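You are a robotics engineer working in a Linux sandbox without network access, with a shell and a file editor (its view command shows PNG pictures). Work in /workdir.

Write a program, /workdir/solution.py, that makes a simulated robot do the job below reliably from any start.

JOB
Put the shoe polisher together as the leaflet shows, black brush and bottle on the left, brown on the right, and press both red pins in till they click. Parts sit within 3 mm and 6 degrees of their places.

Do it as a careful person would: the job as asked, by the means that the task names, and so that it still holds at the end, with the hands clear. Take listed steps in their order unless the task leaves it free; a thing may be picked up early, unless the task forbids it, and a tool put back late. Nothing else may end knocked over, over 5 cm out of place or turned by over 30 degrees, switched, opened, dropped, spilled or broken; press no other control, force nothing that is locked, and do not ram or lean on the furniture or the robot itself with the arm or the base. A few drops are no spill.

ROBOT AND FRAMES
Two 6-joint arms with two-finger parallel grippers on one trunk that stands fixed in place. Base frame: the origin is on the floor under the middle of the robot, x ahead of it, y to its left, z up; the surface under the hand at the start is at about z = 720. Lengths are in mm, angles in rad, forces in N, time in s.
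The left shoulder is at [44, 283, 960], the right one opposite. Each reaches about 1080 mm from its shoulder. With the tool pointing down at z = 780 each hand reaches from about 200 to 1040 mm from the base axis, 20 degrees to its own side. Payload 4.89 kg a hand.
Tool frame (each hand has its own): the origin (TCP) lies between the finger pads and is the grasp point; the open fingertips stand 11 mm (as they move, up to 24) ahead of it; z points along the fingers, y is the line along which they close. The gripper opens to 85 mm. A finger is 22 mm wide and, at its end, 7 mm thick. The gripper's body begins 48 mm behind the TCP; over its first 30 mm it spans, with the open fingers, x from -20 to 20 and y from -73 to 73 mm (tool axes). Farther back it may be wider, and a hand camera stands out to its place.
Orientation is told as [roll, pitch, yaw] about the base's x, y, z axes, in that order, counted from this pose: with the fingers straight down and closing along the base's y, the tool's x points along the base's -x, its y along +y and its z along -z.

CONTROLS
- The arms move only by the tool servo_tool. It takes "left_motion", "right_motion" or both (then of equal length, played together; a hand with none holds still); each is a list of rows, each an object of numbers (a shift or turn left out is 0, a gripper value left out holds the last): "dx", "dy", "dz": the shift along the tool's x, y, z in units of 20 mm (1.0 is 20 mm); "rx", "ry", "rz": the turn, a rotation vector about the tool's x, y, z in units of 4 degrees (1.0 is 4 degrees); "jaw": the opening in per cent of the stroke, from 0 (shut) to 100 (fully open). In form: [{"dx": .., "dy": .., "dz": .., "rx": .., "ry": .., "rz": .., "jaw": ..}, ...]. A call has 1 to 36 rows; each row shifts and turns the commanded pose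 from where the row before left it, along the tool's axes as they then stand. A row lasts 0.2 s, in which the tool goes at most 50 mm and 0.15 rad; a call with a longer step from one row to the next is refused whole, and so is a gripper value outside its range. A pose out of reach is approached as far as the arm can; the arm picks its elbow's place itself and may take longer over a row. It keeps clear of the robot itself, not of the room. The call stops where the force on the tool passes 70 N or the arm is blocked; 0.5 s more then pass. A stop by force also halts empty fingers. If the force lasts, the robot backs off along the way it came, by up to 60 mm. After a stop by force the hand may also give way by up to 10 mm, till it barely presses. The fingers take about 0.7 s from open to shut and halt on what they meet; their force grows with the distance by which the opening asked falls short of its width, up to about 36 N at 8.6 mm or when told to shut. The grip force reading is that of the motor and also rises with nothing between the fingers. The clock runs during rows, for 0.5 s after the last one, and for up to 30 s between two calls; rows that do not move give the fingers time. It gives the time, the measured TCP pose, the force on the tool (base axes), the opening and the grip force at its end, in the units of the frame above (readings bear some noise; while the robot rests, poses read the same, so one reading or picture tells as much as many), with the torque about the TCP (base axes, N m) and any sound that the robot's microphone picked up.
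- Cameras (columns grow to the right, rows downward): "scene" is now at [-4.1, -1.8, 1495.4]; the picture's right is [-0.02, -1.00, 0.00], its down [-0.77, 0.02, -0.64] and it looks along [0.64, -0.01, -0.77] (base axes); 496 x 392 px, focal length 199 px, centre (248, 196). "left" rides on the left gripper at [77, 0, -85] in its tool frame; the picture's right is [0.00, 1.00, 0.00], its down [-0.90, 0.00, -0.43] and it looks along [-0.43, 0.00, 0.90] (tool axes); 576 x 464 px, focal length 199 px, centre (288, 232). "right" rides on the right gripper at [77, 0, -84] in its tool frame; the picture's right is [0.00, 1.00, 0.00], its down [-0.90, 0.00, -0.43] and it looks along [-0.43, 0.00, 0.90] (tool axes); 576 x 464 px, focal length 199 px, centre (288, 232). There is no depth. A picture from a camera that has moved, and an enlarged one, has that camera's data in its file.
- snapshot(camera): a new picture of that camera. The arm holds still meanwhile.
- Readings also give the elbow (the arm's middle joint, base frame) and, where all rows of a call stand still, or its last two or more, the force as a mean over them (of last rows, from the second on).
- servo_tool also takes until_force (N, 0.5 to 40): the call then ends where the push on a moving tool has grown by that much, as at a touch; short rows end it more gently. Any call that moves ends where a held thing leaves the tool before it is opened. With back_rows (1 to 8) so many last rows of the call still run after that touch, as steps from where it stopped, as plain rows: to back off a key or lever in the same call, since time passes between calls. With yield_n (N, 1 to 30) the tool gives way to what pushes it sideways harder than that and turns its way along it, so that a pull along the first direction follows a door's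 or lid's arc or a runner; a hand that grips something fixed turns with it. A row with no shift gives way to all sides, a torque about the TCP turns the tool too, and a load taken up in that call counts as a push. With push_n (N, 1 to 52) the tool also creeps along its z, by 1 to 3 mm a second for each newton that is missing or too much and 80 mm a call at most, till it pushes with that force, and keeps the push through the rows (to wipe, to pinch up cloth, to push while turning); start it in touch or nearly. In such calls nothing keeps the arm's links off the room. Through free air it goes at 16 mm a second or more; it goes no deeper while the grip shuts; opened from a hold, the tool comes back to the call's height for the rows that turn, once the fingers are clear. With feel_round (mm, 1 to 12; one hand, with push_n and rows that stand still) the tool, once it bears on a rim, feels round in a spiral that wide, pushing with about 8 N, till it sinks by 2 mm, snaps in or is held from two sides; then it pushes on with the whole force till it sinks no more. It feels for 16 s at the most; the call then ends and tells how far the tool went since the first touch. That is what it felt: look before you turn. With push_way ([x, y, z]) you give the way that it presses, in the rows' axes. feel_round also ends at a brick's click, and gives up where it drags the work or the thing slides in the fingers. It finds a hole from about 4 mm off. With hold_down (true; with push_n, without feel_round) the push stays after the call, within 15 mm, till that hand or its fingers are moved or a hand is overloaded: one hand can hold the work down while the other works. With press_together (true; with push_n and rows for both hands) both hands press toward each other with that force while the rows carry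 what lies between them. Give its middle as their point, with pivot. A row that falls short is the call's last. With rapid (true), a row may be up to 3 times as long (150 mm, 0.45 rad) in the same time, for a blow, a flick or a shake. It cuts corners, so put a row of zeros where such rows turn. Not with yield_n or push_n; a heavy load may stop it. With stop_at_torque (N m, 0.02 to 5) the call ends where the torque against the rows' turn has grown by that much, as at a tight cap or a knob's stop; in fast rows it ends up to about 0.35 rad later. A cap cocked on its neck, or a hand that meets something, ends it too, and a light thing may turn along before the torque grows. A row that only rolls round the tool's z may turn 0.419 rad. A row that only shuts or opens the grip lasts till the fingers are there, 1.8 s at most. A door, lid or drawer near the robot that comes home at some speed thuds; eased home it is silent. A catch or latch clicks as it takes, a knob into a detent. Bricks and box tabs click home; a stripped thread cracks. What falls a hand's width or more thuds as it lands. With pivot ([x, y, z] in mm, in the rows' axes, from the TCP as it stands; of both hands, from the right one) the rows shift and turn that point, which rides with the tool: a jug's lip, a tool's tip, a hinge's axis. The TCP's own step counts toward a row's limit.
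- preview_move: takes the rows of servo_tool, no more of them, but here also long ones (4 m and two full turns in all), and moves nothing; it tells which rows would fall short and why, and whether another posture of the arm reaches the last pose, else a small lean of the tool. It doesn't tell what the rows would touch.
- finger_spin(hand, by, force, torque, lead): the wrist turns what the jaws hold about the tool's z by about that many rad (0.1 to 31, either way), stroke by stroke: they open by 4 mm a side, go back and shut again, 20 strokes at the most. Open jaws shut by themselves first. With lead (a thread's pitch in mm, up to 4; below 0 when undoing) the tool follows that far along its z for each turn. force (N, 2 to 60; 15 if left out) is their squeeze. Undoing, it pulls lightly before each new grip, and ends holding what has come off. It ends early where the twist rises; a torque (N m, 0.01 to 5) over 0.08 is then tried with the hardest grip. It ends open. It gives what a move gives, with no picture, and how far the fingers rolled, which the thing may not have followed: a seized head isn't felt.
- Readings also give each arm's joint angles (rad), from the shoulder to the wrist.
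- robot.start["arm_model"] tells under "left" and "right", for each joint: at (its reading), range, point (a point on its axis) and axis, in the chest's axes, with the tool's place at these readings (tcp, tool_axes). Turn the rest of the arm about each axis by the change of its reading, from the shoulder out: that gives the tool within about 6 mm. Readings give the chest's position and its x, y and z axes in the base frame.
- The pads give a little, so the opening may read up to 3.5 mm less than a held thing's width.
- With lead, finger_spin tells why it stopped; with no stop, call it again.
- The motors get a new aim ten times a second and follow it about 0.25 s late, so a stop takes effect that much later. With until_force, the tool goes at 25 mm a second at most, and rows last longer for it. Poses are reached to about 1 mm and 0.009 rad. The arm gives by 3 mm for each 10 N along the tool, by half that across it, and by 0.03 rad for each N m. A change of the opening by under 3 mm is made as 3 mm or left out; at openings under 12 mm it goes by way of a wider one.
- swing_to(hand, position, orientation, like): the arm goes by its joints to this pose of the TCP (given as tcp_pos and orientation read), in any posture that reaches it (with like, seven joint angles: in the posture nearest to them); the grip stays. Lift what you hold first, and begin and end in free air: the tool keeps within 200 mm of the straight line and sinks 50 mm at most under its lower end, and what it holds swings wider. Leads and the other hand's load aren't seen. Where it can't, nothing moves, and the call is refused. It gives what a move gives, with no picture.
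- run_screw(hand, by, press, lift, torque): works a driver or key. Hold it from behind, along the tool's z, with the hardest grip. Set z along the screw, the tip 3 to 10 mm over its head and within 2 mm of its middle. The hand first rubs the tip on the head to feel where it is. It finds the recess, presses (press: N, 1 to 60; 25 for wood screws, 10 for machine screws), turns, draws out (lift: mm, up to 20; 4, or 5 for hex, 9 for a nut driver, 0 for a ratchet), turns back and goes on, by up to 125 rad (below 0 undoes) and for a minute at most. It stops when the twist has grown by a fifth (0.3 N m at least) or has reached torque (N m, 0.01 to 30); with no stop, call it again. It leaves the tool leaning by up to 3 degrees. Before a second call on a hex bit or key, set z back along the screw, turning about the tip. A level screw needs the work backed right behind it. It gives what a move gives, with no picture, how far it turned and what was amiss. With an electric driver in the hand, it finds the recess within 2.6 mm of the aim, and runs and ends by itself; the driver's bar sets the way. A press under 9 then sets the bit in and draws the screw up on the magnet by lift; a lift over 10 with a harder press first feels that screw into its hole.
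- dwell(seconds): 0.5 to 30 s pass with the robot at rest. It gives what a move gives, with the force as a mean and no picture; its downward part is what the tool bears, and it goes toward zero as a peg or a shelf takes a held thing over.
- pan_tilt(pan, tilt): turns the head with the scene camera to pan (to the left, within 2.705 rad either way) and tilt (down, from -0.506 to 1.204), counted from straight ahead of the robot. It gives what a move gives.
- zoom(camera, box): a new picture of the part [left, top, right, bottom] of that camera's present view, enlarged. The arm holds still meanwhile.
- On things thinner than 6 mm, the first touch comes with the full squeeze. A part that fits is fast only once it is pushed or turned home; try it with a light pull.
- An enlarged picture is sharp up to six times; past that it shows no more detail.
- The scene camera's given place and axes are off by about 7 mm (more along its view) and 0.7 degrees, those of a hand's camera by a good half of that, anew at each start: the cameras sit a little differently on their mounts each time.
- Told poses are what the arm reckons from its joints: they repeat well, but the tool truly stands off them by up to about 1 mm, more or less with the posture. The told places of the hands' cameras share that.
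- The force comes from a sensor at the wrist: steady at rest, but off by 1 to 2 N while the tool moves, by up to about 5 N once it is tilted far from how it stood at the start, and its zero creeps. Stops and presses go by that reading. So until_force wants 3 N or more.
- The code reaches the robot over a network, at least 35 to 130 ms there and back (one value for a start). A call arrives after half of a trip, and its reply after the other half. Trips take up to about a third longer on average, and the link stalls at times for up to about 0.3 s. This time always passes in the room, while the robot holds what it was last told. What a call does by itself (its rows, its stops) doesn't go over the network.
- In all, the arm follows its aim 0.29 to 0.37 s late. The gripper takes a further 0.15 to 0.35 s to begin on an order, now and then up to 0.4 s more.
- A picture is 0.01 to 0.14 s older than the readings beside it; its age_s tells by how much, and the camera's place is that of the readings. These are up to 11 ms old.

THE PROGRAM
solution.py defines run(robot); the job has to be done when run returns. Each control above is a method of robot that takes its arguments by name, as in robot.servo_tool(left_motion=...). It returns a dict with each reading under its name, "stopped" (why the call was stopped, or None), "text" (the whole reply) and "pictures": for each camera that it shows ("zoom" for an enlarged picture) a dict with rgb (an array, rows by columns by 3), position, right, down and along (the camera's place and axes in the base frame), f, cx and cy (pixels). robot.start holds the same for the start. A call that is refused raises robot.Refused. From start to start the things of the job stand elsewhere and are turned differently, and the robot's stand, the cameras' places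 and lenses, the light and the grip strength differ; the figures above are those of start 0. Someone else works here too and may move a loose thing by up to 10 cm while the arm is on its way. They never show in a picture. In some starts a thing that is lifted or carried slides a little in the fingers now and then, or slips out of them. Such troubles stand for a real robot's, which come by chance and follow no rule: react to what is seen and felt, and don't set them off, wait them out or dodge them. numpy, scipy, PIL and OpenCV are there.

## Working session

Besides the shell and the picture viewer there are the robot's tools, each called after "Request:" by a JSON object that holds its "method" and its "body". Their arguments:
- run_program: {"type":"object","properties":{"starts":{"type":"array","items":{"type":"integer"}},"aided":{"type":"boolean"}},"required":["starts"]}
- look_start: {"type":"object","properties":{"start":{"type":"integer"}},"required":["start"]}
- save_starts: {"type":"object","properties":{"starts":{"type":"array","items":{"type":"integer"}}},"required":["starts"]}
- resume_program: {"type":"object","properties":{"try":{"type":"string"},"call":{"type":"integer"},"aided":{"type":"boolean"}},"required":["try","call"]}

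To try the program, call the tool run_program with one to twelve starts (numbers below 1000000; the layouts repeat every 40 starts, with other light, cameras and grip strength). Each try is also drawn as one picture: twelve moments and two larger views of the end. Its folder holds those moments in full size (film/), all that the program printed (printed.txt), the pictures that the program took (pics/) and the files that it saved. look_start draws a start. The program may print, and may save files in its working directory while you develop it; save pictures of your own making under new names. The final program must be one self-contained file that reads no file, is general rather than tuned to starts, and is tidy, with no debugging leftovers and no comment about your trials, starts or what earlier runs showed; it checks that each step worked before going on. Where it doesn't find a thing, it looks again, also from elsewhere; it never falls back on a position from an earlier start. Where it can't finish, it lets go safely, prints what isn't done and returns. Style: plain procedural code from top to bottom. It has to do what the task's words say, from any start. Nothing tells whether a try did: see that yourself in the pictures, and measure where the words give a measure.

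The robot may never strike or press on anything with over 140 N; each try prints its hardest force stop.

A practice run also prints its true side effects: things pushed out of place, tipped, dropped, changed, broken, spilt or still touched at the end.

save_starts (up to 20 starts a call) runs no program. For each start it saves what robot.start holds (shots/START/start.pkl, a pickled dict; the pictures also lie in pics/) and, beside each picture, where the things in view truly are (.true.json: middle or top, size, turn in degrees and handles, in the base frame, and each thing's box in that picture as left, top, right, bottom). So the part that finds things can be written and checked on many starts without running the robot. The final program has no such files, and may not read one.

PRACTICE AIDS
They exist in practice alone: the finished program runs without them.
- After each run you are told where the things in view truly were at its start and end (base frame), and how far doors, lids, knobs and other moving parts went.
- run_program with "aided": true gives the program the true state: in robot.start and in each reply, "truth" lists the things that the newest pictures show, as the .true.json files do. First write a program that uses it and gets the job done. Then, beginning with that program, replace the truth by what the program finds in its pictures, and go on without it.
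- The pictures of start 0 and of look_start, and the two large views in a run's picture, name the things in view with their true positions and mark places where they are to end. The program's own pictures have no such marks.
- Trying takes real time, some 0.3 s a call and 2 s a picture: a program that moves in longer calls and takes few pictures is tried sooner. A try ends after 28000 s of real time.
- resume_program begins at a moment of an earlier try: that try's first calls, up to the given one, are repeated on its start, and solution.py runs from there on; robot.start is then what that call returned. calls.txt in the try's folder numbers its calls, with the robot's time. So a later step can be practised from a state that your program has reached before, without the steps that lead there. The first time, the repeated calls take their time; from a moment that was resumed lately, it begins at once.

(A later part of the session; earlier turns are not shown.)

View /workdir/v/a.png

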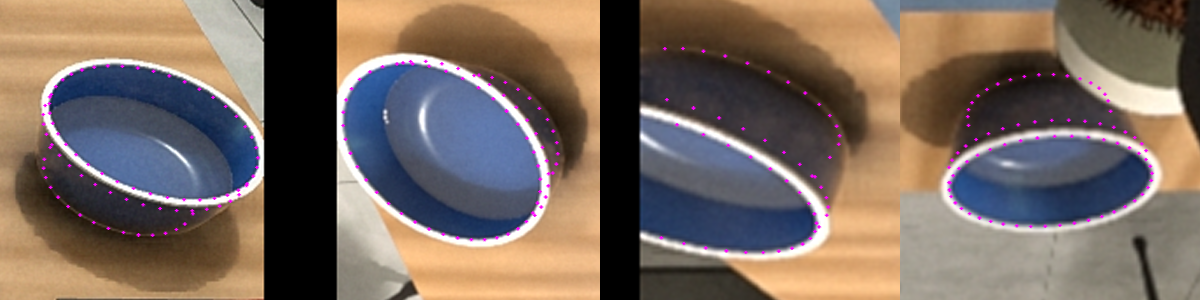

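```bash
cd /workdir && ls && wc -l src/*.py && cat build.sh
```

```text
build.sh
dev
mont.py
pics
runs
shots
solution.py
src
start0
v
   75 src/10_base.py
  263 src/15_shapes.py
  103 src/20_motion.py
  164 src/30_fit.py
  191 src/35_search.py
  176 src/40_table.py
  238 src/50_plan.py
  363 src/60_job.py
 1573 total
#!/bin/bash
# ./build.sh [dev]
cd /workdir; cat src/*.py | sed -e :a -e '/^\n*$/{$d;N;ba' -e '}' > solution.py
[ "$1" = dev ] && cat dev/wrap.py >> solution.py
[ -n "$2" ] && cat "$2" >> solution.py
python3 -c "import ast;ast.parse(open('solution.py').read())"; wc -l solution.py
```

```bash
cd /workdir && cat src/10_base.py src/15_shapes.py src/20_motion.py
```

```text
"""Assembles the shoe polisher in the leaflet's order.

Both hand cameras are calibrated on the polisher. Every part is found by fitting
its shape to pictures, gripped in a way that is checked against a model of the
table, measured again in the fingers, fitted by feel and checked in its place.
Lengths are in mm, angles in rad unless a name says degrees.
"""
from functools import lru_cache

import cv2
import numpy as np
from scipy.spatial import ConvexHull
from scipy.spatial.distance import cdist
from scipy.spatial.transform import Rotation

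HANDS = ('left', 'right')
SIDE = {'left': 1, 'right': -1}
X, Y, Z = np.eye(3)
DOWN = np.diag([-1.0, 1.0, -1.0])

state = {}


# ---------------------------------------------------------------- geometry

def vec(*values):
    return np.array(values, float)


def unit(v):
    return v / np.maximum(np.linalg.norm(v, axis=-1, keepdims=True), 1e-9)


def turn(axis, degrees):
    return Rotation.from_rotvec(np.radians(degrees) * np.asarray(axis, float)).as_matrix()


def exp(rotvec):
    return Rotation.from_rotvec(rotvec).as_matrix()


def log(matrix):
    return Rotation.from_matrix(matrix).as_rotvec()


def swing(a, b):
    """The shortest rotation that takes direction a to direction b."""
    axis = np.cross(a, b)
    if np.linalg.norm(axis) < 1e-6:
        return np.eye(3) if a @ b > 0 else turn(unit(np.cross(a, vec(0.3, 0.5, 0.8))), 180)
    return exp(unit(axis) * np.arctan2(np.linalg.norm(axis), a @ b))


def frame(position=(0, 0, 0), axes=np.eye(3)):
    pose = np.eye(4)
    pose[:3, :3], pose[:3, 3] = axes, position
    return pose


def inv(pose):
    return frame(-pose[:3, :3].T @ pose[:3, 3], pose[:3, :3].T)


def apply(pose, points):
    return np.asarray(points, float) @ pose[:3, :3].T + pose[:3, 3]


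def shifted(pose, shift):
    return frame(pose[:3, 3] + shift, pose[:3, :3])


def degrees_between(a, b):
    return np.degrees(np.arccos(np.clip(unit(a) @ unit(b), -1, 1)))


# ---------------------------------------------------------------- shapes

# Ranges of log(red / green), log(blue / green) and log(brightness) in a picture that is balanced on the mat.
COLOURS = {
    'green': ((-3, -0.2), (-1, -0.03), (-4, 2)),
    'red': ((0.75, 4), (-0.6, 0.3), (-2, 2)),
    'yellow': ((-0.05, 0.45), (-4, -0.55), (-1.2, 2)),
    'black': ((-0.3, 0.2), (-0.3, 0.2), (-5, -0.75)),
    'grey': ((-0.12, 0.12), (-0.15, 0.09), (-2.5, 0.1)),
    'brown': ((0.32, 0.8), (-0.9, -0.15), (-3, 0.1)),
    'white': ((-0.11, 0.12), (-0.27, 0.03), (-0.5, 2)),
    'wood': ((0.1, 0.33), (-0.6, -0.18), (-0.8, 2)),
    'blue': ((-2, -0.2), (0.27, 2), (-3, 2)),
    'metal': ((-0.12, 0.13), (-0.22, 0.08), (-0.5, 2)),
}
MAT_COLOUR = vec(95, 115, 135)
SLAB_ANGLES = np.radians(np.arange(0, 180, 15))
SLABS = np.vstack([np.c_[np.cos(SLAB_ANGLES), np.sin(SLAB_ANGLES), 0 * SLAB_ANGLES], Z])
SPOKES = np.array([turn(Z, angle) @ X + sign * Z for angle in range(15, 360, 30) for sign in (1, -1)])
ALONG_Y = turn(X, -90)


def block(centre, half, colour='black', radius=0.0, axes=np.eye(3)):
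    """A box rounded about its z. One without height is only a line drawn on a face."""
    return {'pose': frame(centre, axes), 'half': vec(*half), 'radius': radius, 'colour': list(COLOURS).index(colour)}


def rod(low, high, radius, colour='black', base=np.eye(4)):
    return block(apply(base, Z * (low + high) / 2), (radius, radius, abs(high - low) / 2), colour, radius, base[:3, :3])


def outline(piece, spacing):
    """Points round a block's waist with their outward normals and the length that each stands for."""
    radius, core = piece['radius'], piece['half'][:2] - piece['radius']
    rows = []
    for quarter in range(4):
        normal = turn(Z, 90 * quarter)[:2, 0]
        ahead = vec(-normal[1], normal[0])
        length = 2 * abs(core @ ahead)
        count = int(np.ceil(length / spacing - 0.3)) + (length > 1)
        rows += [[*(normal * (abs(core @ normal) + radius) + ahead * length * ((k + 0.5) / count - 0.5)),
                  *normal, length / count] for k in range(count)]
        count = int(np.ceil(1.57 * radius / spacing)) + 2 * (radius > 0)
        for k in range(count):
            spoke = turn(Z, 90 * (quarter + (k + 0.5) / count))[:2, 0]
            rows.append([*(core * (normal + ahead) + radius * spoke), *spoke, 1.57 * radius / count])
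    rows = np.array(rows)
    return np.c_[rows[:, :2], 0 * rows[:, 0]], np.c_[rows[:, 2:4], 0 * rows[:, 0]], rows[:, 4]


def levels(half, spacing):
    count = int(np.ceil(2 * half / spacing))
    return (np.arange(count) + 0.5) * 2 * half / max(count, 1) - half


def block_edges(piece, spacing):
    """Rows of point, tangent and the normals of the two faces that meet there."""
    (points, normals, _), height = outline(piece, spacing), piece['half'][2]
    up = np.tile(Z, (len(points), 1))
    tangents = np.cross(up, normals)
    if height == 0:
        return np.stack([points, tangents, up, up], 1)
    rows = [np.stack([points + sign * height * up, tangents, normals, sign * up], 1) for sign in (1, -1)]
    radius, core = piece['radius'], piece['half'] - piece['radius']
    sweep = 10 if radius else 90
    for angle in np.arange(sweep / 2, 360, sweep):
        spoke, before, after = (turn(Z, angle + part * sweep)[:, 0] for part in (0, -0.5, 0.5))
        rows += [[[core * np.sign(spoke) + radius * spoke + Z * z, Z, before, after]] for z in levels(height, spacing)]
    return np.vstack(rows)


def block_skin(piece, spacing):
    """Surface points, their normals and the area that each stands for."""
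    (points, normals, lengths), half = outline(piece, spacing), piece['half']
    heights = levels(half[2], spacing)
    rows = [np.c_[points + Z * z, normals, lengths * 2 * half[2] / len(heights)] for z in heights]
    face = np.array([[x, y, 0] for x in levels(half[0], spacing) for y in levels(half[1], spacing)])
    area = 4 * half[0] * half[1] / len(face)
    face = face[np.linalg.norm(np.maximum(abs(face[:, :2]) - half[:2] + piece['radius'], 0), axis=1) <= piece['radius']]
    rows += [np.c_[face + sign * half[2] * Z, np.tile([0, 0, sign, area], (len(face), 1))] for sign in (1, -1)]
    return np.vstack(rows)


def solids(blocks, pose=np.eye(4)):
    """Each block as the space between 13 pairs of planes."""
    blocks = [piece for piece in blocks if piece['half'][2] > 0]
    places = np.array([pose @ piece['pose'] for piece in blocks])
    half = np.array([piece['half'] for piece in blocks])
    radius = np.array([[piece['radius']] for piece in blocks])
    axes = places[:, :3, :3].transpose(0, 2, 1)
    corners = (half - radius * (1, 1, 0))[:, None] * np.sign(SPOKES) + radius[:, None] * SPOKES * (1, 1, 0)
    return {'centre': places[:, :3, 3], 'normals': SLABS @ axes, 'support': (half - radius) @ abs(SLABS).T + radius,
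            'corners': corners @ axes + places[:, None, :3, 3], 'size': np.linalg.norm(half, axis=1)}


def join(groups):
    return {key: np.concatenate([group[key] for group in groups]) for key in groups[0]}


def slab_distance(across):
    side, end = across[..., :-1].max(-1), across[..., -1]
    return np.where((side > 0) & (end > 0), np.hypot(side, end), np.maximum(side, end))


def distances(group, points):
    """How far each point is from each solid; below zero inside."""
    offsets = np.einsum('nkj,nj->nk', group['normals'], group['centre'])
    across = (points @ group['normals'].reshape(-1, 3).T).reshape(len(points), *offsets.shape) - offsets
    return slab_distance(abs(across) - group['support'])


def distance(group, points):
    return distances(group, points).min(1)


def cloud(points):
    """Points in small bunches, for a quick test against solids."""
    bunches = [points]
    while len(bunches[0]) > 40:
        bunches = [half for bunch in bunches
                   for half in np.array_split(bunch[np.argsort(bunch[:, np.ptp(bunch, axis=0).argmax()])], 2)]
    bunches = np.array([np.resize(bunch, bunches[0].shape) for bunch in bunches])
    middles = (bunches.max(1) + bunches.min(1)) / 2
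    return {'bunches': bunches, 'middles': middles, 'radii': np.linalg.norm(bunches - middles[:, None], axis=2).max(1)}


def clearance(group, points, pose, within):
    """The least distance of a cloud at a pose from the solids, but no more than `within`."""
    middles = apply(pose, points['middles'])
    near = (cdist(middles, group['centre']) - points['radii'][:, None]).min(0) < group['size'] + within
    group = {key: values[near] for key, values in group.items()}
    bunch, solid = np.nonzero(distances(group, middles) - points['radii'][:, None] < within)
    offsets = apply(pose, points['bunches'][bunch]) - group['centre'][solid, None]
    across = abs(offsets @ group['normals'][solid].transpose(0, 2, 1)) - group['support'][solid, None]
    return float(slab_distance(across).min(initial=within))


def hidden(group, points, eye):
    """Which points lie behind a solid as seen from the eye."""
    rays, centres = points - eye, group['centre'] - eye
    closest = np.clip(rays @ centres.T / (rays ** 2).sum(1)[:, None], 0, 1)[..., None] * rays[:, None]
    ray, solid = np.nonzero(np.linalg.norm(closest - centres, axis=2) < group['size'])
    normals = group['normals'][solid]
    pace = np.einsum('nkj,nj->nk', normals, rays[ray])
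    pace = np.where(abs(pace) < 1e-6, 1e-6, pace)
    middle, half = np.einsum('nkj,nj->nk', normals, centres[solid]) / pace, (group['support'][solid] - 0.4) / abs(pace)
    enter, leave = (middle - half).max(1), (middle + half).min(1)
    return np.bincount(ray, (leave > enter) & (enter < 1) & (enter > 0), len(points)) > 0


def shape(blocks, spacing, rests=(np.eye(3),), bevel=0.0, **facts):
    """What looking and planning need to know of a thing made of blocks; rests are the ways it can lie."""
    edges, skin = [], []
    for piece in blocks:
        others = [other for other in blocks if other is not piece and other['half'][2] > 0]
        axes, flat = piece['pose'][:3, :3], piece['half'][2] == 0
        rows = block_edges(piece, spacing) @ axes.T
        rows[:, 0] += piece['pose'][:3, 3]
        edges.append(rows[distance(solids(others), rows[:, 0]) > 1.1] if others and not flat else rows)
        if not flat:
            rows = block_skin(piece, spacing)
            rows = np.c_[apply(piece['pose'], rows[:, :3]), rows[:, 3:6] @ axes.T, rows[:, 6],
                         np.full(len(rows), piece['colour'])]
            skin.append(rows[distance(solids(others), rows[:, :3]) > 0.1] if others else rows)
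    edges, skin = np.vstack(edges), np.vstack(skin)
    hull = np.vstack([edges[:, 0], skin[:, :3]])
    edges[:, 0] -= bevel * (edges[:, 2] + edges[:, 3]) * ((edges[:, 2] * edges[:, 3]).sum(1) < 0.5)[:, None]
    rng = np.random.default_rng(0)
    return {'sway': 180, **facts, 'blocks': blocks, 'edges': edges, 'skin': skin,
            'hull': hull[ConvexHull(hull).vertices], 'cloud': cloud(hull),
            'few edges': rng.permutation(edges)[:250].astype(np.float32),
            'few skin': rng.permutation(skin)[:170].astype(np.float32),
            'rests': [frame(-Z * (hull @ axes[2]).min(), axes) for axes in rests],
            'size': np.linalg.norm(hull, axis=1).max()}


# The polisher's own frame is the frame of the whole job: origin on the mat under its middle, y along the shaft.
SHAFT_HEIGHT, COLLAR, SHAFT_END = 66.0, 74.0, 179.5
PIN_HOLE, WELL, SOCKET = vec(0, 166.5, 71.8), vec(0, 29, 96.1), vec(62, 116, 30)
GUARD_MIDDLE = vec(-24, 0, 61)
MAT = block((-10, 0, -4.5), (180, 450, 4.5))
PLATE = block((0, 0, 6), (80, 175, 6), 'grey', 18)
TABLE = block((0, 0, -59), (1500, 1500, 50))


def ring_shape(radius, thickness, colour, spacing, foot, marks=(6.3,)):
    faces = [frame(axes=turn(X, angle)) for angle in (0, 180)]
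    lines = [rod(thickness / 2, thickness / 2, mark, base=face) for face in faces for mark in marks]
    return shape([rod(-thickness / 2, thickness / 2, radius, colour)] + lines, spacing, (ALONG_Y, np.eye(3)), 0.25,
                 kind='ring', radius=radius, thickness=thickness, foot=foot)


def cradle(form, pose):
    """The wooden frame round the foot of a ring that stands on its rim, as a list of solids."""
    if form['kind'] != 'ring' or abs(pose[2, 2]) > 0.5 or pose[2, 3] > form['radius'] + 5:
        return []
    ahead = unit(np.cross(pose[:3, 2], Z))
    return [solids([block((*pose[:2, 3], form['foot'][2]), form['foot'], axes=np.c_[ahead, np.cross(Z, ahead), Z])])]


def bottle_shape(colour):
    return shape([rod(-37, -24, 17, colour), rod(-24, 4, 17, 'white'), rod(4, 16, 17, colour),
                  rod(16, 37.5, 10, colour)], 7, (np.eye(3), ALONG_Y), 0.25, kind='bottle')


def guard_shape():
    bends = np.array([[0, 0, 18], [0, 0, 86], [-7.5, 0, 99], [-22, 0, 106], [-52.3, 0, 106]]) - GUARD_MIDDLE
    plates = [block((a + b) / 2, (1.8, 43.8, np.linalg.norm(b - a) / 2), 'green', axes=swing(Z, unit(b - a)))
              for a, b in zip(bends, bends[1:])]
    return shape(plates + [block(vec(0, 0, 9) - GUARD_MIDDLE, (4, 30, 9), 'green'),
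                           block(vec(-38.3, 0, 114.6) - GUARD_MIDDLE, (7, 18, 7), 'green')], 10,
                 (turn(Y, -65), np.eye(3), turn(Y, 90), turn(X, 90), turn(X, -90)), kind='guard')


def polisher_shape():
    blocks = [block((0, 0, 54), (55, 60, 42), 'green', 15), PLATE]
    for side in (1, -1):
        shaft = frame(Z * SHAFT_HEIGHT, turn(X, -90 * side))
        blocks += [rod(60, 63, 20, 'metal', shaft), rod(63, COLLAR, 13, 'metal', shaft),
                   rod(COLLAR, SHAFT_END - 3, 6, 'metal', shaft), rod(SHAFT_END, SHAFT_END, 3.3, base=shaft),
                   block(SOCKET * (1, side, 0) + Z * 21, (10.8, 36.8, 9), 'metal'),
                   block(SOCKET * (1, side, 1), (4.5, 30.5, 0)), rod(0, 0, 2.4, base=frame(PIN_HOLE * (1, side, 1))),
                   rod(0, 0, 17.5, base=frame(WELL * (1, side, 1))), rod(0, 0, 23, base=frame(WELL * (1, side, 1)))]
    return shape(blocks, 11, kind='polisher', sway=40)


def gripper_shape(opening):
    """The hand in its tool frame, as blocks."""
    tip, inner = fingertip(opening), opening / 2
    blocks = [block((0, 0, -75), (20, 42, 27)), rod(-250, -102, 39), block((82, 0, -101), (18, 15, 17)),
              block((45, 0, -108), (20, 15, 8)), block((-42, 0, -103), (13, 20, 19))]
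    for side in (1, -1):
        blocks += [block((0, side * (inner + 3.5), tip - 18.75), (11, 3.5, 18.75)),
                   block((0, side * (inner + 10.2), tip - 22), (11, 3.3, 16)),
                   block((0, side * (inner + 17), tip - 48), (15, 14, 10)),
                   block((0, side * (inner / 2 + 36), tip / 2 - 74), (19.5, 15 + inner / 8, tip / 2 + 16))]
    return blocks


def fingertip(opening):
    """How far the fingertips stand ahead of the TCP."""
    return np.sqrt(57.15 ** 2 - (opening / 2 - 5.2) ** 2) - 32.3


SHAPES = {
    'polisher': polisher_shape(),
    'flange': ring_shape(19, 8, 'metal', 5, (23, 11, 5)),
    'black brush': ring_shape(44.5, 30, 'black', 8, (35, 22, 5), (6.3, 22)),
    'brown brush': ring_shape(44.5, 30, 'brown', 8, (35, 22, 5), (6.3, 22)),
    'spacer': ring_shape(13, 16, 'yellow', 5, (17, 15, 3)),
    'buff': ring_shape(43, 22, 'white', 11, (34, 18, 4)),
    'pin': shape([rod(-8, 8, 7, 'red'), rod(-28, -8, 1.8, 'metal')], 3, (ALONG_Y, turn(X, 180)), 0.25, kind='pin'),
    'black bottle': bottle_shape('black'),
    'brown bottle': bottle_shape('brown'),
    'guard': guard_shape(),
    'post': shape([rod(-11, 11, 7.5, 'wood'), rod(11, 11, 2.4)], 4, kind='fixture'),
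    'stand': shape([block((0, 0, 0), (10.5, 36.5, 8), 'wood'), block((0, 0, 8), (4.7, 30.7, 0))], 7, kind='fixture'),
    'bowl': shape([rod(0, 28, 64, 'blue'), rod(-28, 0, 54, 'blue')], 14, kind='fixture'),
    'nail brush': shape([block((0, 0, 12), (18, 50, 8), 'red', 5), block((0, 0, -8), (15, 46, 12))], 10, kind='fixture'),
    'leaflet': shape([block((0, 0, 0), (152, 210, 1.5), 'white')], 24, (turn(Y, -60),), kind='fixture', sway=20),
}


# ---------------------------------------------------------------- arm

SHOULDER = vec(60, 420, 960)
WRIST_OFFSET, UPPER_ARM, FOREARM, WRIST_LINK, TOOL_LENGTH = 134, 425, 392, 100, 242


def posture(hand, pose):
    """The wrist's roll and the places of the arm's joints for a tool pose, or None if it is out of easy reach."""
    mirror, base = vec(1, SIDE[hand], 1), state['base'][hand]
    pose = base @ pose
    along, across = pose[:3, 2] * mirror, pose[:3, 0] * mirror
    wrist = pose[:3, 3] * mirror - TOOL_LENGTH * along
    offset = wrist - SHOULDER
    radius = np.hypot(offset[0], offset[1])
    if radius < 210 or wrist[0] < 190 or wrist[1] < -300:
        return None
    bearing = np.arctan2(offset[1], offset[0]) + np.arcsin(WRIST_OFFSET / radius)
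    ahead, normal = vec(np.cos(bearing), np.sin(bearing), 0), vec(-np.sin(bearing), np.cos(bearing), 0)
    if abs(along @ normal) > 0.9:
        return None
    link = unit((along @ ahead) * Z - along[2] * ahead)
    knuckle = wrist - WRIST_LINK * link + WRIST_OFFSET * normal
    out, up = (knuckle - SHOULDER) @ ahead, knuckle[2] - SHOULDER[2]
    span = np.hypot(out, up)
    roll = np.arctan2(np.linalg.det([link, across, along]), -link @ across)
    if not 230 < span < UPPER_ARM + FOREARM - 8 or out < 60 or abs(roll) > 2.97:
        return None
    lift = np.arctan2(up, out) + np.arccos((UPPER_ARM ** 2 + span ** 2 - FOREARM ** 2) / (2 * UPPER_ARM * span))
    elbow = SHOULDER + UPPER_ARM * (np.cos(lift) * ahead + np.sin(lift) * Z)
    joints = np.array([wrist, wrist - WRIST_LINK * link, knuckle, (knuckle + elbow) / 2]) * mirror
    return {'roll': roll, 'bearing': bearing, 'joints': apply(inv(base), joints)}


def tool(hand):
    """The measured pose of a tool."""
    reply = state['reply']
    axes = Rotation.from_euler('xyz', reply[hand + '_orientation']).as_matrix() @ DOWN
    return inv(state['base'][hand]) @ frame(reply[hand + '_tcp_pos'], axes)


def gap(hand):
    return state['reply'][hand + '_finger_gap']


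def between(hand, start, end, step=35.0):
    """Poses on the straight way from start to end; the wrist rolls the way its joint allows."""
    lean = [log(swing(-Z, pose[:3, 2])) for pose in (start, end)]
    upright = [exp(-tilt) @ pose[:3, :3] @ DOWN for tilt, pose in zip(lean, (start, end))]
    yaw = [np.arctan2(axes[1, 0], axes[0, 0]) for axes in upright]
    spin = (yaw[1] - yaw[0] + np.pi) % (2 * np.pi) - np.pi
    arms = [posture(hand, pose) for pose in (start, end)]
    if all(arms):
        wanted = SIDE[hand] * sum(sign * (arm['roll'] + arm['bearing']) for sign, arm in zip((-1, 1), arms))
        spin += 2 * np.pi * np.round((wanted - spin) / (2 * np.pi))
    shift = end[:3, 3] - start[:3, 3]
    angle = np.degrees(np.hypot(spin, np.linalg.norm(lean[1] - lean[0])))
    count = int(np.ceil(max(np.linalg.norm(shift) / step, angle / 7, 0.5)))
    return [frame(start[:3, 3] + t * shift,
                  exp(lean[0] + t * (lean[1] - lean[0])) @ exp(Z * (yaw[0] + t * spin)) @ DOWN)
            for t in np.arange(1, count + 1) / count]


def play(hand, poses, opening=None, **options):
    """Runs the tool through closely spaced poses and keeps track of its commanded pose."""
    for first in range(0, len(poses), 36):
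        rows, start = [], state['aim'][hand]
        aim = start
        for pose in poses[first:first + 36]:
            step = inv(aim) @ pose
            values = [*step[:3, 3] / 20, *np.degrees(log(step[:3, :3])) / 4]
            rows.append(dict(zip(('dx', 'dy', 'dz', 'rx', 'ry', 'rz'), (round(float(v), 5) for v in values))))
            aim = pose
        if opening is not None:
            rows[0]['jaw'] = float(np.clip(opening / 0.85, 0, 100))
        reply = state['reply'] = state['robot'].servo_tool(**{hand + '_motion': rows}, **options)
        state['heard'] += reply['text'].lower()
        now = tool(hand)
        if reply['stopped'] or 'push_n' in options:
            way = unit(aim[:3, 3] - start[:3, 3])
            on_line = shifted(start, way * (way @ (now[:3, 3] - start[:3, 3])))
            straight = 'push_n' not in options and np.allclose(on_line[:3, :3], now[:3, :3], atol=0.03)
            state['aim'][hand] = on_line if straight and np.linalg.norm(on_line - now) < 2.5 else now
            return reply['stopped']
        if np.linalg.norm(reply[hand + '_contact_force']) < 4:
            miss, twist = now[:3, 3] - aim[:3, 3], log(now[:3, :3] @ aim[:3, :3].T)
            aim = frame(aim[:3, 3] + miss - np.clip(miss, -0.55, 0.55),
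                        exp(twist - np.clip(twist, -0.005, 0.005)) @ aim[:3, :3])
        state['aim'][hand] = aim
    return None


def move(hand, *targets, step=35.0, opening=None, rest=0, **options):
    """Goes through the target poses in straight lines; returns why it stopped early, if it did."""
    poses = [state['aim'][hand]]
    for target in targets:
        poses += between(hand, poses[-1], target, step)
    return play(hand, poses[1:] + poses[-1:] * rest, opening, **options)


def set_jaw(hand, opening):
    play(hand, [state['aim'][hand]] * (3 + int(abs(opening - gap(hand)) / 22)), opening)
```

```bash
cd /workdir && cat src/30_fit.py src/35_search.py
```

```text
# ---------------------------------------------------------------- pictures

EDGE_BINS = 8


def likeness(rgb):
    """For each colour, how well every pixel fits it, from -1 to 1."""
    bluish = (rgb[..., 2] > 1.25 * rgb[..., 0] + 3) & (rgb[..., 2] > 1.08 * rgb[..., 1])
    mat = np.median(rgb[bluish], 0) if bluish.mean() > 0.04 else MAT_COLOUR
    red, green, blue = cv2.split(cv2.GaussianBlur(rgb, (0, 0), 0.8) * (MAT_COLOUR / mat).astype(np.float32) + 6)
    traits = np.log(red / green), np.log(blue / green), np.log((red + green + blue) / 360)
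    return np.array([np.clip(np.min([np.minimum(trait - low, high - trait) / softness for trait, (low, high), softness
                                     in zip(traits, ranges, (0.04, 0.04, 0.2))], 0), -1, 1)
                     for ranges in COLOURS.values()])


def develop(camera, picture, scale=1.0):
    """Turns a picture into a view: its camera, its colours, its gradients and its edge strength by direction."""
    axes = np.array([picture['right'], picture['down'], picture['along']]).T
    rgb = cv2.resize(np.asarray(picture['rgb'], np.float32), None, fx=scale, fy=scale, interpolation=cv2.INTER_AREA)
    soft = cv2.GaussianBlur(np.sqrt(rgb + 4), (0, 0), 1.0)
    slope = [cv2.Sobel(soft, -1, *order, ksize=1, scale=0.5) for order in ((1, 0), (0, 1))]
    xx, xy, yy = ((slope[a] * slope[b]).sum(2) for a, b in ((0, 0), (0, 1), (1, 1)))
    across = [np.sqrt(np.maximum(c * c * xx + 2 * c * s * xy + s * s * yy, 0))
              for c, s in ((float(np.cos(a)), float(np.sin(a))) for a in np.arange(EDGE_BINS) * np.pi / EDGE_BINS)]
    edges = [np.clip((across[k] - 2 * across[k - EDGE_BINS // 2] - 0.1) / 0.4, 0, 1) for k in range(EDGE_BINS)]
    return {'camera': camera, 'told': frame(picture['position'], Rotation.from_matrix(axes).as_matrix()),
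            'f': scale * picture['f'], 'centre': scale * vec(picture['cx'], picture['cy']) - 0.5,
            'limit': vec(*rgb.shape[1::-1]) - 1, 'rgb': rgb, 'slope': slope, 'edges': np.array(edges), 'colours': likeness(rgb), 'screens': []}


def viewpoint(view):
    return inv(state['base'][view['camera']]) @ view['told'] @ state['mount'][view['camera']]


def project(view, points):
    """Pixels of points that are given in the camera's frame."""
    return view['centre'] + view['f'] * points[..., :2] / np.maximum(points[..., 2:], 1)


def in_picture(view, pixels, margin=3):
    return ((pixels > margin) & (pixels < view['limit'] - margin)).all(-1)


def lookup(maps, layer, pixels):
    columns, rows = (np.clip(np.rint(pixels[..., k]), 0, maps.shape[2 - k] - 1).astype(int) for k in (0, 1))
    return maps[layer, rows, columns]


def blurred(maps, sigma):
    return np.array([cv2.GaussianBlur(layer, (0, 0), sigma) for layer in maps])


def showing(edges, eyes):
    """Edges that show from an eye: outlines, and sharp creases between two faces that are seen."""
    first, second = (eyes @ edges[:, k].T > (edges[:, k] * edges[:, 0]).sum(1) for k in (2, 3))
    smooth = abs((edges[:, 2] * edges[:, 3]).sum(-1) - 0.9) < 0.095
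    return (first != second) | (first & second & ~smooth)


def edge_normals(points, tangents):
    """Directions across edges in the picture, from points and tangents in the camera's frame."""
    along = tangents[..., :2] * points[..., 2:] - points[..., :2] * tangents[..., 2:]
    return unit(along[..., ::-1] * (-1, 1))


def edge_bins(normals):
    return np.rint(np.arctan2(normals[..., 1], normals[..., 0]) * EDGE_BINS / np.pi).astype(int) % EDGE_BINS


def visible_edges(form, pose, view, others):
    """The edges of a shape at a pose that nothing hides in this view."""
    camera = viewpoint(view)
    eye = camera[:3, 3]
    edges = form['edges'][showing(form['edges'], apply(inv(pose), eye))]
    points = apply(pose, edges[:, 0])
    seen = apply(inv(camera), points)
    free = in_picture(view, project(view, seen)) & (seen[:, 2] > 25)
    screens = join([solids(form['blocks'], pose)] + others + view['screens'])
    free[free] = ~hidden(screens, points[free], eye)
    return edges[free]


# ---------------------------------------------------------------- fitting shapes to edges

def best_shift(view, pixels, normals, span):
    """The shift in the picture, up to span pixels, that lays an outline on the most edges."""
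    step = max(1.0, span / 24)
    steps = np.arange(-span, span + 0.1, step)
    shifts = np.stack(np.meshgrid(steps, steps), -1).reshape(-1, 2)
    hits = lookup(blurred(view['edges'], 1.2 * step), edge_bins(normals), pixels + shifts[:, None]).mean(1)
    return shifts[np.argmax(hits * (1 - 0.15 * ((shifts / span) ** 2).sum(1)))]


def nearest_edges(view, pixels, normals, reach):
    """For each point, how far along its normal the likeliest edge lies, and whether there is one."""
    spread = np.linspace(-1, 1, 25)
    probes = (pixels[:, None] + (reach[:, None] * spread)[..., None] * normals[:, None]).astype(np.float32)
    dx, dy = (cv2.remap(layer, probes[..., 0], probes[..., 1], cv2.INTER_CUBIC) for layer in view['slope'])
    nx, ny = normals[:, 0, None, None], normals[:, 1, None, None]
    across, along = np.linalg.norm(dx * nx + dy * ny, axis=2), np.linalg.norm(dy * nx - dx * ny, axis=2)
    before, here, after = across[:, :-2], across[:, 1:-1], across[:, 2:]
    peaks = (here > before) & (here >= after) & (here > 0.13) & (here > 1.5 * along[:, 1:-1])
    pick = np.arange(len(pixels)), (peaks * np.minimum(here, 0.8) * np.exp(-1.2 * spread[1:-1] ** 2)).argmax(1)
    fraction = 0.5 * (before - after)[pick] / np.minimum((before - 2 * here + after)[pick], -1e-6)
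    return reach * (spread[1:-1][pick[1]] + np.clip(fraction, -1, 1) / 12), peaks[pick]


def nudge(values):
    return frame(values[:3], exp(np.radians(values[3:6])))


def fit(form, pose, views, doubt, others=(), span=0.0, reaches=(3, 2, 1.2, 0.8), basis=np.eye(4), mount_doubt=None):
    """Moves a shape till its edges lie on those in the views.

    doubt tells how far the pose may be off, in mm and degrees about the basis (a frame of the shape).
    With span, each view is first searched that many mm around. With mount_doubt the camera's seat is
    fitted as well. Returns the pose, the share of edge points that found their edge, and the seat's change.
    """
    doubt = np.maximum(np.r_[doubt, mount_doubt or ()], 1e-3)
    values, support = np.zeros(len(doubt)), 0.0
    cameras = [inv(viewpoint(view)) for view in views]

    def moved(x):
        return pose @ basis @ nudge(x) @ inv(basis), nudge(x[6:]) if mount_doubt else np.eye(4)

    def misses(x):
        placed, seat = moved(x)
        return np.concatenate([((project(view, apply(inv(seat) @ camera @ placed, points)) - targets) * weights).sum(1)
                               for view, camera, points, targets, weights in matches])

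    for stage, reach in enumerate(reaches):
        placed, seat = moved(values)
        matches, total = [], 0
        for view, camera in zip(views, cameras):
            edges = visible_edges(form, placed, view, list(others))
            if len(edges) < 6:
                continue
            into = inv(seat) @ camera @ placed
            seen = apply(into, edges[:, 0])
            pixels, normals = project(view, seen), edge_normals(seen, edges[:, 1] @ into[:3, :3].T)
            scale = view['f'] / seen[:, 2]
            if span and stage == 0:
                pixels = pixels + best_shift(view, pixels, normals, span * np.median(scale))
            offsets, found = nearest_edges(view, pixels, normals, np.maximum(reach * scale, 2.0))
            weights = normals / np.maximum(0.3 * reach * scale, 0.5)[:, None]
            matches.append((view, camera, edges[found, 0], (pixels + offsets[:, None] * normals)[found], weights[found]))
            total += len(edges)
        if total == 0:
            return pose, 0.0, np.eye(4)
        for _ in range(2):
            miss = misses(values)
            slopes = np.stack([(misses(values + 1e-3 * step) - miss) / 1e-3 for step in np.eye(len(values))], 1)
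            change = np.zeros(len(values))
            for repeat in range(8):
                trust = 0.25 / (1 + (miss + slopes @ change) ** 2) if repeat else np.full(len(miss), 0.1)
                change = -np.linalg.solve(slopes.T @ (slopes * trust[:, None]) + np.diag(doubt ** -2),
                                          slopes.T @ (trust * miss) + values / doubt ** 2)
            values = values + change
        support = np.sum(abs(misses(values)) < 2) / total
    placed, seat = moved(values)
    return placed, support, seat


# ---------------------------------------------------------------- searching

FAIR, SURE = 0.5, 0.68


def over(piece, points):
    return (abs(points[..., :2] - piece['pose'][:2, 3]) < piece['half'][:2]).all(-1)


def ground(points):
    """The height of what lies under points: the polisher's plate, the mat or the table."""
    return np.where(over(PLATE, points), 12.0, np.where(over(MAT, points), 0.0, -9.0))


def sharpness(view, point):
    """Pixels for each mm at a point, or 0 where the view doesn't hold it."""
    camera = viewpoint(view)
    seen = apply(inv(camera), point)
    covered = view['screens'] and hidden(join(view['screens']), point[None], camera[:3, 3])[0]
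    return view['f'] / seen[2] if seen[2] > 25 and in_picture(view, project(view, seen)) and not covered else 0.0


def open_pixels(view, others):
    """Where in a view no known thing is; what is flat doesn't count."""
    mask = np.ones(view['edges'].shape[1:], np.uint8)
    into = inv(viewpoint(view))
    for group in others + view['screens']:
        for corners in group['corners'][group['corners'][..., 2].max(1) > 15]:
            seen = apply(into, corners)
            if (seen[:, 2] > 8).sum() > 2:
                pixels = np.clip(project(view, seen[seen[:, 2] > 8]), -8000, 8000)
                cv2.fillConvexPoly(mask, cv2.convexHull(np.rint(pixels).astype(np.int32)), 0)
    return mask.astype(np.float32)


def evidence(form, view, others, spot):
    """A view's colours and edges round a spot, without the known things, at two scales that suit the shape."""
    into = inv(viewpoint(view))
    seen = apply(into, spot)
    size = form['size'] * view['f'] / max(seen[2], 60)
    low, high = (np.clip(project(view, seen) + sign * 3 * size, 0, view['limit'] - 8).astype(int) for sign in (-1, 1))
    window = np.s_[low[1]:high[1] + 8, low[0]:high[0] + 8]
    mask, shrink = open_pixels(view, others)[window], min(1.0, 45 / size)
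    colours, edges = (np.array([cv2.resize(layer[window] * mask, None, fx=shrink, fy=shrink, interpolation=cv2.INTER_AREA)
                                for layer in layers]) for layers in (view['colours'], view['edges']))
    scales = []
    for sigma in (max(0.09 * size * shrink, 1.3), max(0.03 * size * shrink, 0.8)):
        lines = blurred(edges, sigma)
        lines = np.clip((lines - 0.6 * lines.mean(0)) * (1 + sigma), 0, 1)
        scales.append([np.pad(maps, ((0, 0), (1, 1), (1, 1))) for maps in (blurred(colours, sigma), lines)])
    return {'into': into, 'f': view['f'] * shrink, 'centre': (view['centre'] - low + 0.5) * shrink + 0.5, 'scales': scales}


def rate(form, poses, clues, scale):
    """How well a shape at each of many poses explains the colours and edges."""
    skin, edges = form['few skin'], form['few edges']
    total = np.zeros(len(poses))
    for clue in clues:
        colours, lines = clue['scales'][scale]
        placed = (clue['into'] @ poses).astype(np.float32)
        axes, origins = placed[:, :3, :3].transpose(0, 2, 1), placed[:, None, :3, 3]
        eyes = -(origins @ placed[:, :3, :3])
        facing = np.maximum((unit(eyes[:, 0]) @ skin[:, 3:6].T), 0) * skin[:, 6]
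        shades = lookup(colours, skin[:, 7].astype(int), project(clue, skin[:, :3] @ axes + origins))
        total += (facing * shades).sum(1) / (0.5 * facing.sum(1) + skin[:, 6].sum() / 8)
        which, edge = np.nonzero(showing(edges, eyes[:, 0]))
        seen, tangents = ((edges[:, k] @ axes)[which, edge] for k in (0, 1))
        seen += origins[which, 0]
        hits = lookup(lines, edge_bins(edge_normals(seen, tangents)), project(clue, seen))
        total += 2 * np.bincount(which, hits, len(poses)) / np.maximum(np.bincount(which, None, len(poses)), 1)
    return total / len(clues)


def jostle(poses, mm, degrees, rng):
    """Copies of poses, each shifted and turned at random; mm and degrees are the spreads along x, y, z."""
    moved = poses.copy()
    moved[:, :3, 3] += rng.normal(0, 1, (len(poses), 3)) * mm
    moved[:, :3, :3] = exp(np.radians(rng.normal(0, 1, (len(poses), 3)) * degrees)) @ poses[:, :3, :3]
    return moved


def best_poses(form, spot, clues, rng):
    """The poses near a spot that explain the views best: many tries, of which the better ones are refined."""
    size, count, leans = form['size'], 900, form['kind'] == 'guard'
    floor = 0.0 if form['kind'] == 'polisher' else ground(spot)
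    tries = []
    for rest in form['rests']:
        poses = np.tile(shifted(rest, vec(*spot[:2], floor)), (count, 1, 1))
        poses[:, :3, :3] = exp(np.radians(form['sway']) * rng.uniform(-1, 1, (count, 1)) * Z) @ rest[:3, :3]
        poses = jostle(poses, vec(0.25, 0.25, 0) * size, 0, rng)
        if leans:
            poses[::2] = jostle(poses[::2], 0, vec(18, 18, 0), rng)
            poses[::2, 2, 3] = floor - (poses[::2, 2, :3] @ form['hull'].T).min(1)
        tries.append(poses[np.argsort(-rate(form, poses, clues, 0))[:40 // len(form['rests'])]])
    poses = np.vstack(tries)
    for stage, spread in enumerate((1, 1, 0.7, 0.7, 0.5, 0.5, 0.35, 0.25, 0.2, 0.12, 0.08)):
        free = leans or stage > 5 and form['kind'] in ('ring', 'pin')
        brood = jostle(np.repeat(poses, 24, 0), spread * size * vec(0.12, 0.12, 0.08 * free),
                       spread * vec(7 * free, 7 * free, min(12, form['sway'] / 6)), rng).reshape(-1, 24, 4, 4)
        brood[:, 0] = poses
        scores = rate(form, brood.reshape(-1, 4, 4), clues, int(stage > 5)).reshape(-1, 24)
        order = np.argsort(-scores.max(1))[:max(int(0.75 * len(poses)), 4)]
        poses = brood[order, scores[order].argmax(1)]
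    return poses[:2]


def colour_marks(form, pose, views, others):
    """The share of a shape's visible skin that has its colour, and of the space just round it that hasn't."""
    skin = form['few skin']
    points, normals = apply(pose, skin[:, :3]), skin[:, 3:6] @ pose[:3, :3].T
    screens = others + cradle(form, pose) + [solids([TABLE])]
    inside, outside, witnesses = np.full(2, 1e-6), np.full(2, 1e-6), 0
    for view in views:
        camera = viewpoint(view)
        weights = np.maximum((unit(camera[:3, 3] - points) * normals).sum(1), 0) * skin[:, 6]
        seen = apply(inv(camera), points)
        pixels = project(view, seen)
        free = in_picture(view, pixels) & (seen[:, 2] > 25) & (weights > 0)
        free[free] = ~hidden(join(screens + view['screens']), points[free], camera[:3, 3])
        shades = (lookup(view['colours'], skin[free, 7].astype(int), pixels[free]) + 1) / 2
        inside += weights[free] @ shades, weights[free].sum()
        if weights[free].sum() > 0.25 * weights.sum():
            witnesses += 1
            contour = cv2.convexHull(project(view, apply(inv(camera) @ pose, form['hull'])).astype(np.float32))[:, 0]
            contour = np.linspace(contour, np.roll(contour, 1, 0), 4, endpoint=False)
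            lengths = np.linalg.norm(contour[1] - contour[0], axis=1) / np.ptp(contour[0], axis=0).max()
            spokes = contour - pixels.mean(0)
            halo = contour + 0.15 * spokes + 2 * unit(spokes)
            weights = lengths * in_picture(view, halo) * lookup(open_pixels(view, others)[None], 0, halo)
            outside += (weights * (1 - lookup(view['colours'], form['blocks'][0]['colour'], halo)) / 2).sum(), weights.sum()
    return (inside[0] / inside[1], outside[0] / outside[1]) if witnesses >= min(2, len(views)) else (0.0, 0.0)


def settle(form, pose, views, others, doubt, span=0.0, basis=np.eye(4)):
    """Fits a shape from a rough pose; returns the pose and a mark from 0 to 1 for how well it fits."""
    reach = np.clip(form['size'] / 12, 2, 4)
    pose, support, _ = fit(form, pose, views, doubt, others + cradle(form, pose), span,
                           (reach, reach, 0.7 * reach, 1.2, 0.9), basis)
    inside, outside = colour_marks(form, pose, views, others)
    return pose, float(np.sqrt(support * inside * outside))


def colour_votes(form, views, others, spots):
    """For a grid of spots, how much more the views show the shape's colour there than round about."""
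    votes = np.zeros(spots.shape[:2])
    maps = []
    for view in views:
        mask = open_pixels(view, others)
        sigma = 0.2 * form['size'] * view['f'] / max(np.linalg.norm(viewpoint(view)[:3, 3] - spots, axis=2).min(), 150)
        maps.append(blurred([mask * (view['colours'][form['blocks'][0]['colour']] + 1) / 2, mask], np.clip(sigma, 1, 14)))
    for rest in form['rests'][:2]:
        points = spots + (ground(spots) + rest[2, 3])[..., None] * Z
        sums = np.zeros((2, *votes.shape))
        for view, pair in zip(views, maps):
            seen = apply(inv(viewpoint(view)), points)
            pixels = project(view, seen)
            sums += [lookup(pair, k, pixels) * in_picture(view, pixels) * (seen[..., 2] > 25) for k in (0, 1)]
        votes = np.maximum(votes, sums[0] / (sums[1] + 0.7))
    return votes - 0.8 * cv2.GaussianBlur(votes, (0, 0), 6)


def seek(form, views, others, low, high, count=1):
    """Looks for things of one shape between two corners on the table; returns (pose, mark), the best first."""
    rng = np.random.default_rng(len(views))
    step = max(form['size'] / 4, 4.0)
    spots = np.stack(np.meshgrid(np.arange(low[0], high[0], step), np.arange(low[1], high[1], step), 0.0), -1)[:, :, 0]
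    untried = np.ones(spots.shape[:2], bool)
    found, known = [], list(others)
    votes = colour_votes(form, views, known, spots)
    for _ in range(2 * count + 3):
        peak = np.unravel_index((votes * untried).argmax(), votes.shape)
        if votes[peak] * untried[peak] < 0.07 or sum(mark > SURE for _, mark in found) >= count:
            break
        untried &= np.linalg.norm(spots - spots[peak], axis=2) > form['size']
        spot = spots[peak] + form['rests'][0][:3, 3]
        near = sorted((view for view in views if sharpness(view, spot)), key=lambda view: -sharpness(view, spot))[:4]
        if not near:
            continue
        tries = best_poses(form, spot, [evidence(form, view, known, spot) for view in near], rng)
        pose, mark = max((settle(form, pose, near, known, (4, 4, 4, 6, 6, 6)) for pose in tries), key=lambda pair: pair[1])
        points = apply(pose, form['few skin'][:, :3])
        clash = known and (distance(join(known), points) < 0.5).mean() > 0.25
        lowest = points[:, 2].min()
        state.get('trace', []).append((spot.round(), round(votes[peak], 2), pose[:3, 3].round(), round(mark, 2), clash, round(lowest)))
        if mark > FAIR and not clash and -14 < lowest < 30:
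            found.append((pose, mark))
            known.append(solids(form['blocks'], pose))
            votes = colour_votes(form, views, known, spots)
    return sorted(found, key=lambda pair: -pair[1])[:count]
```

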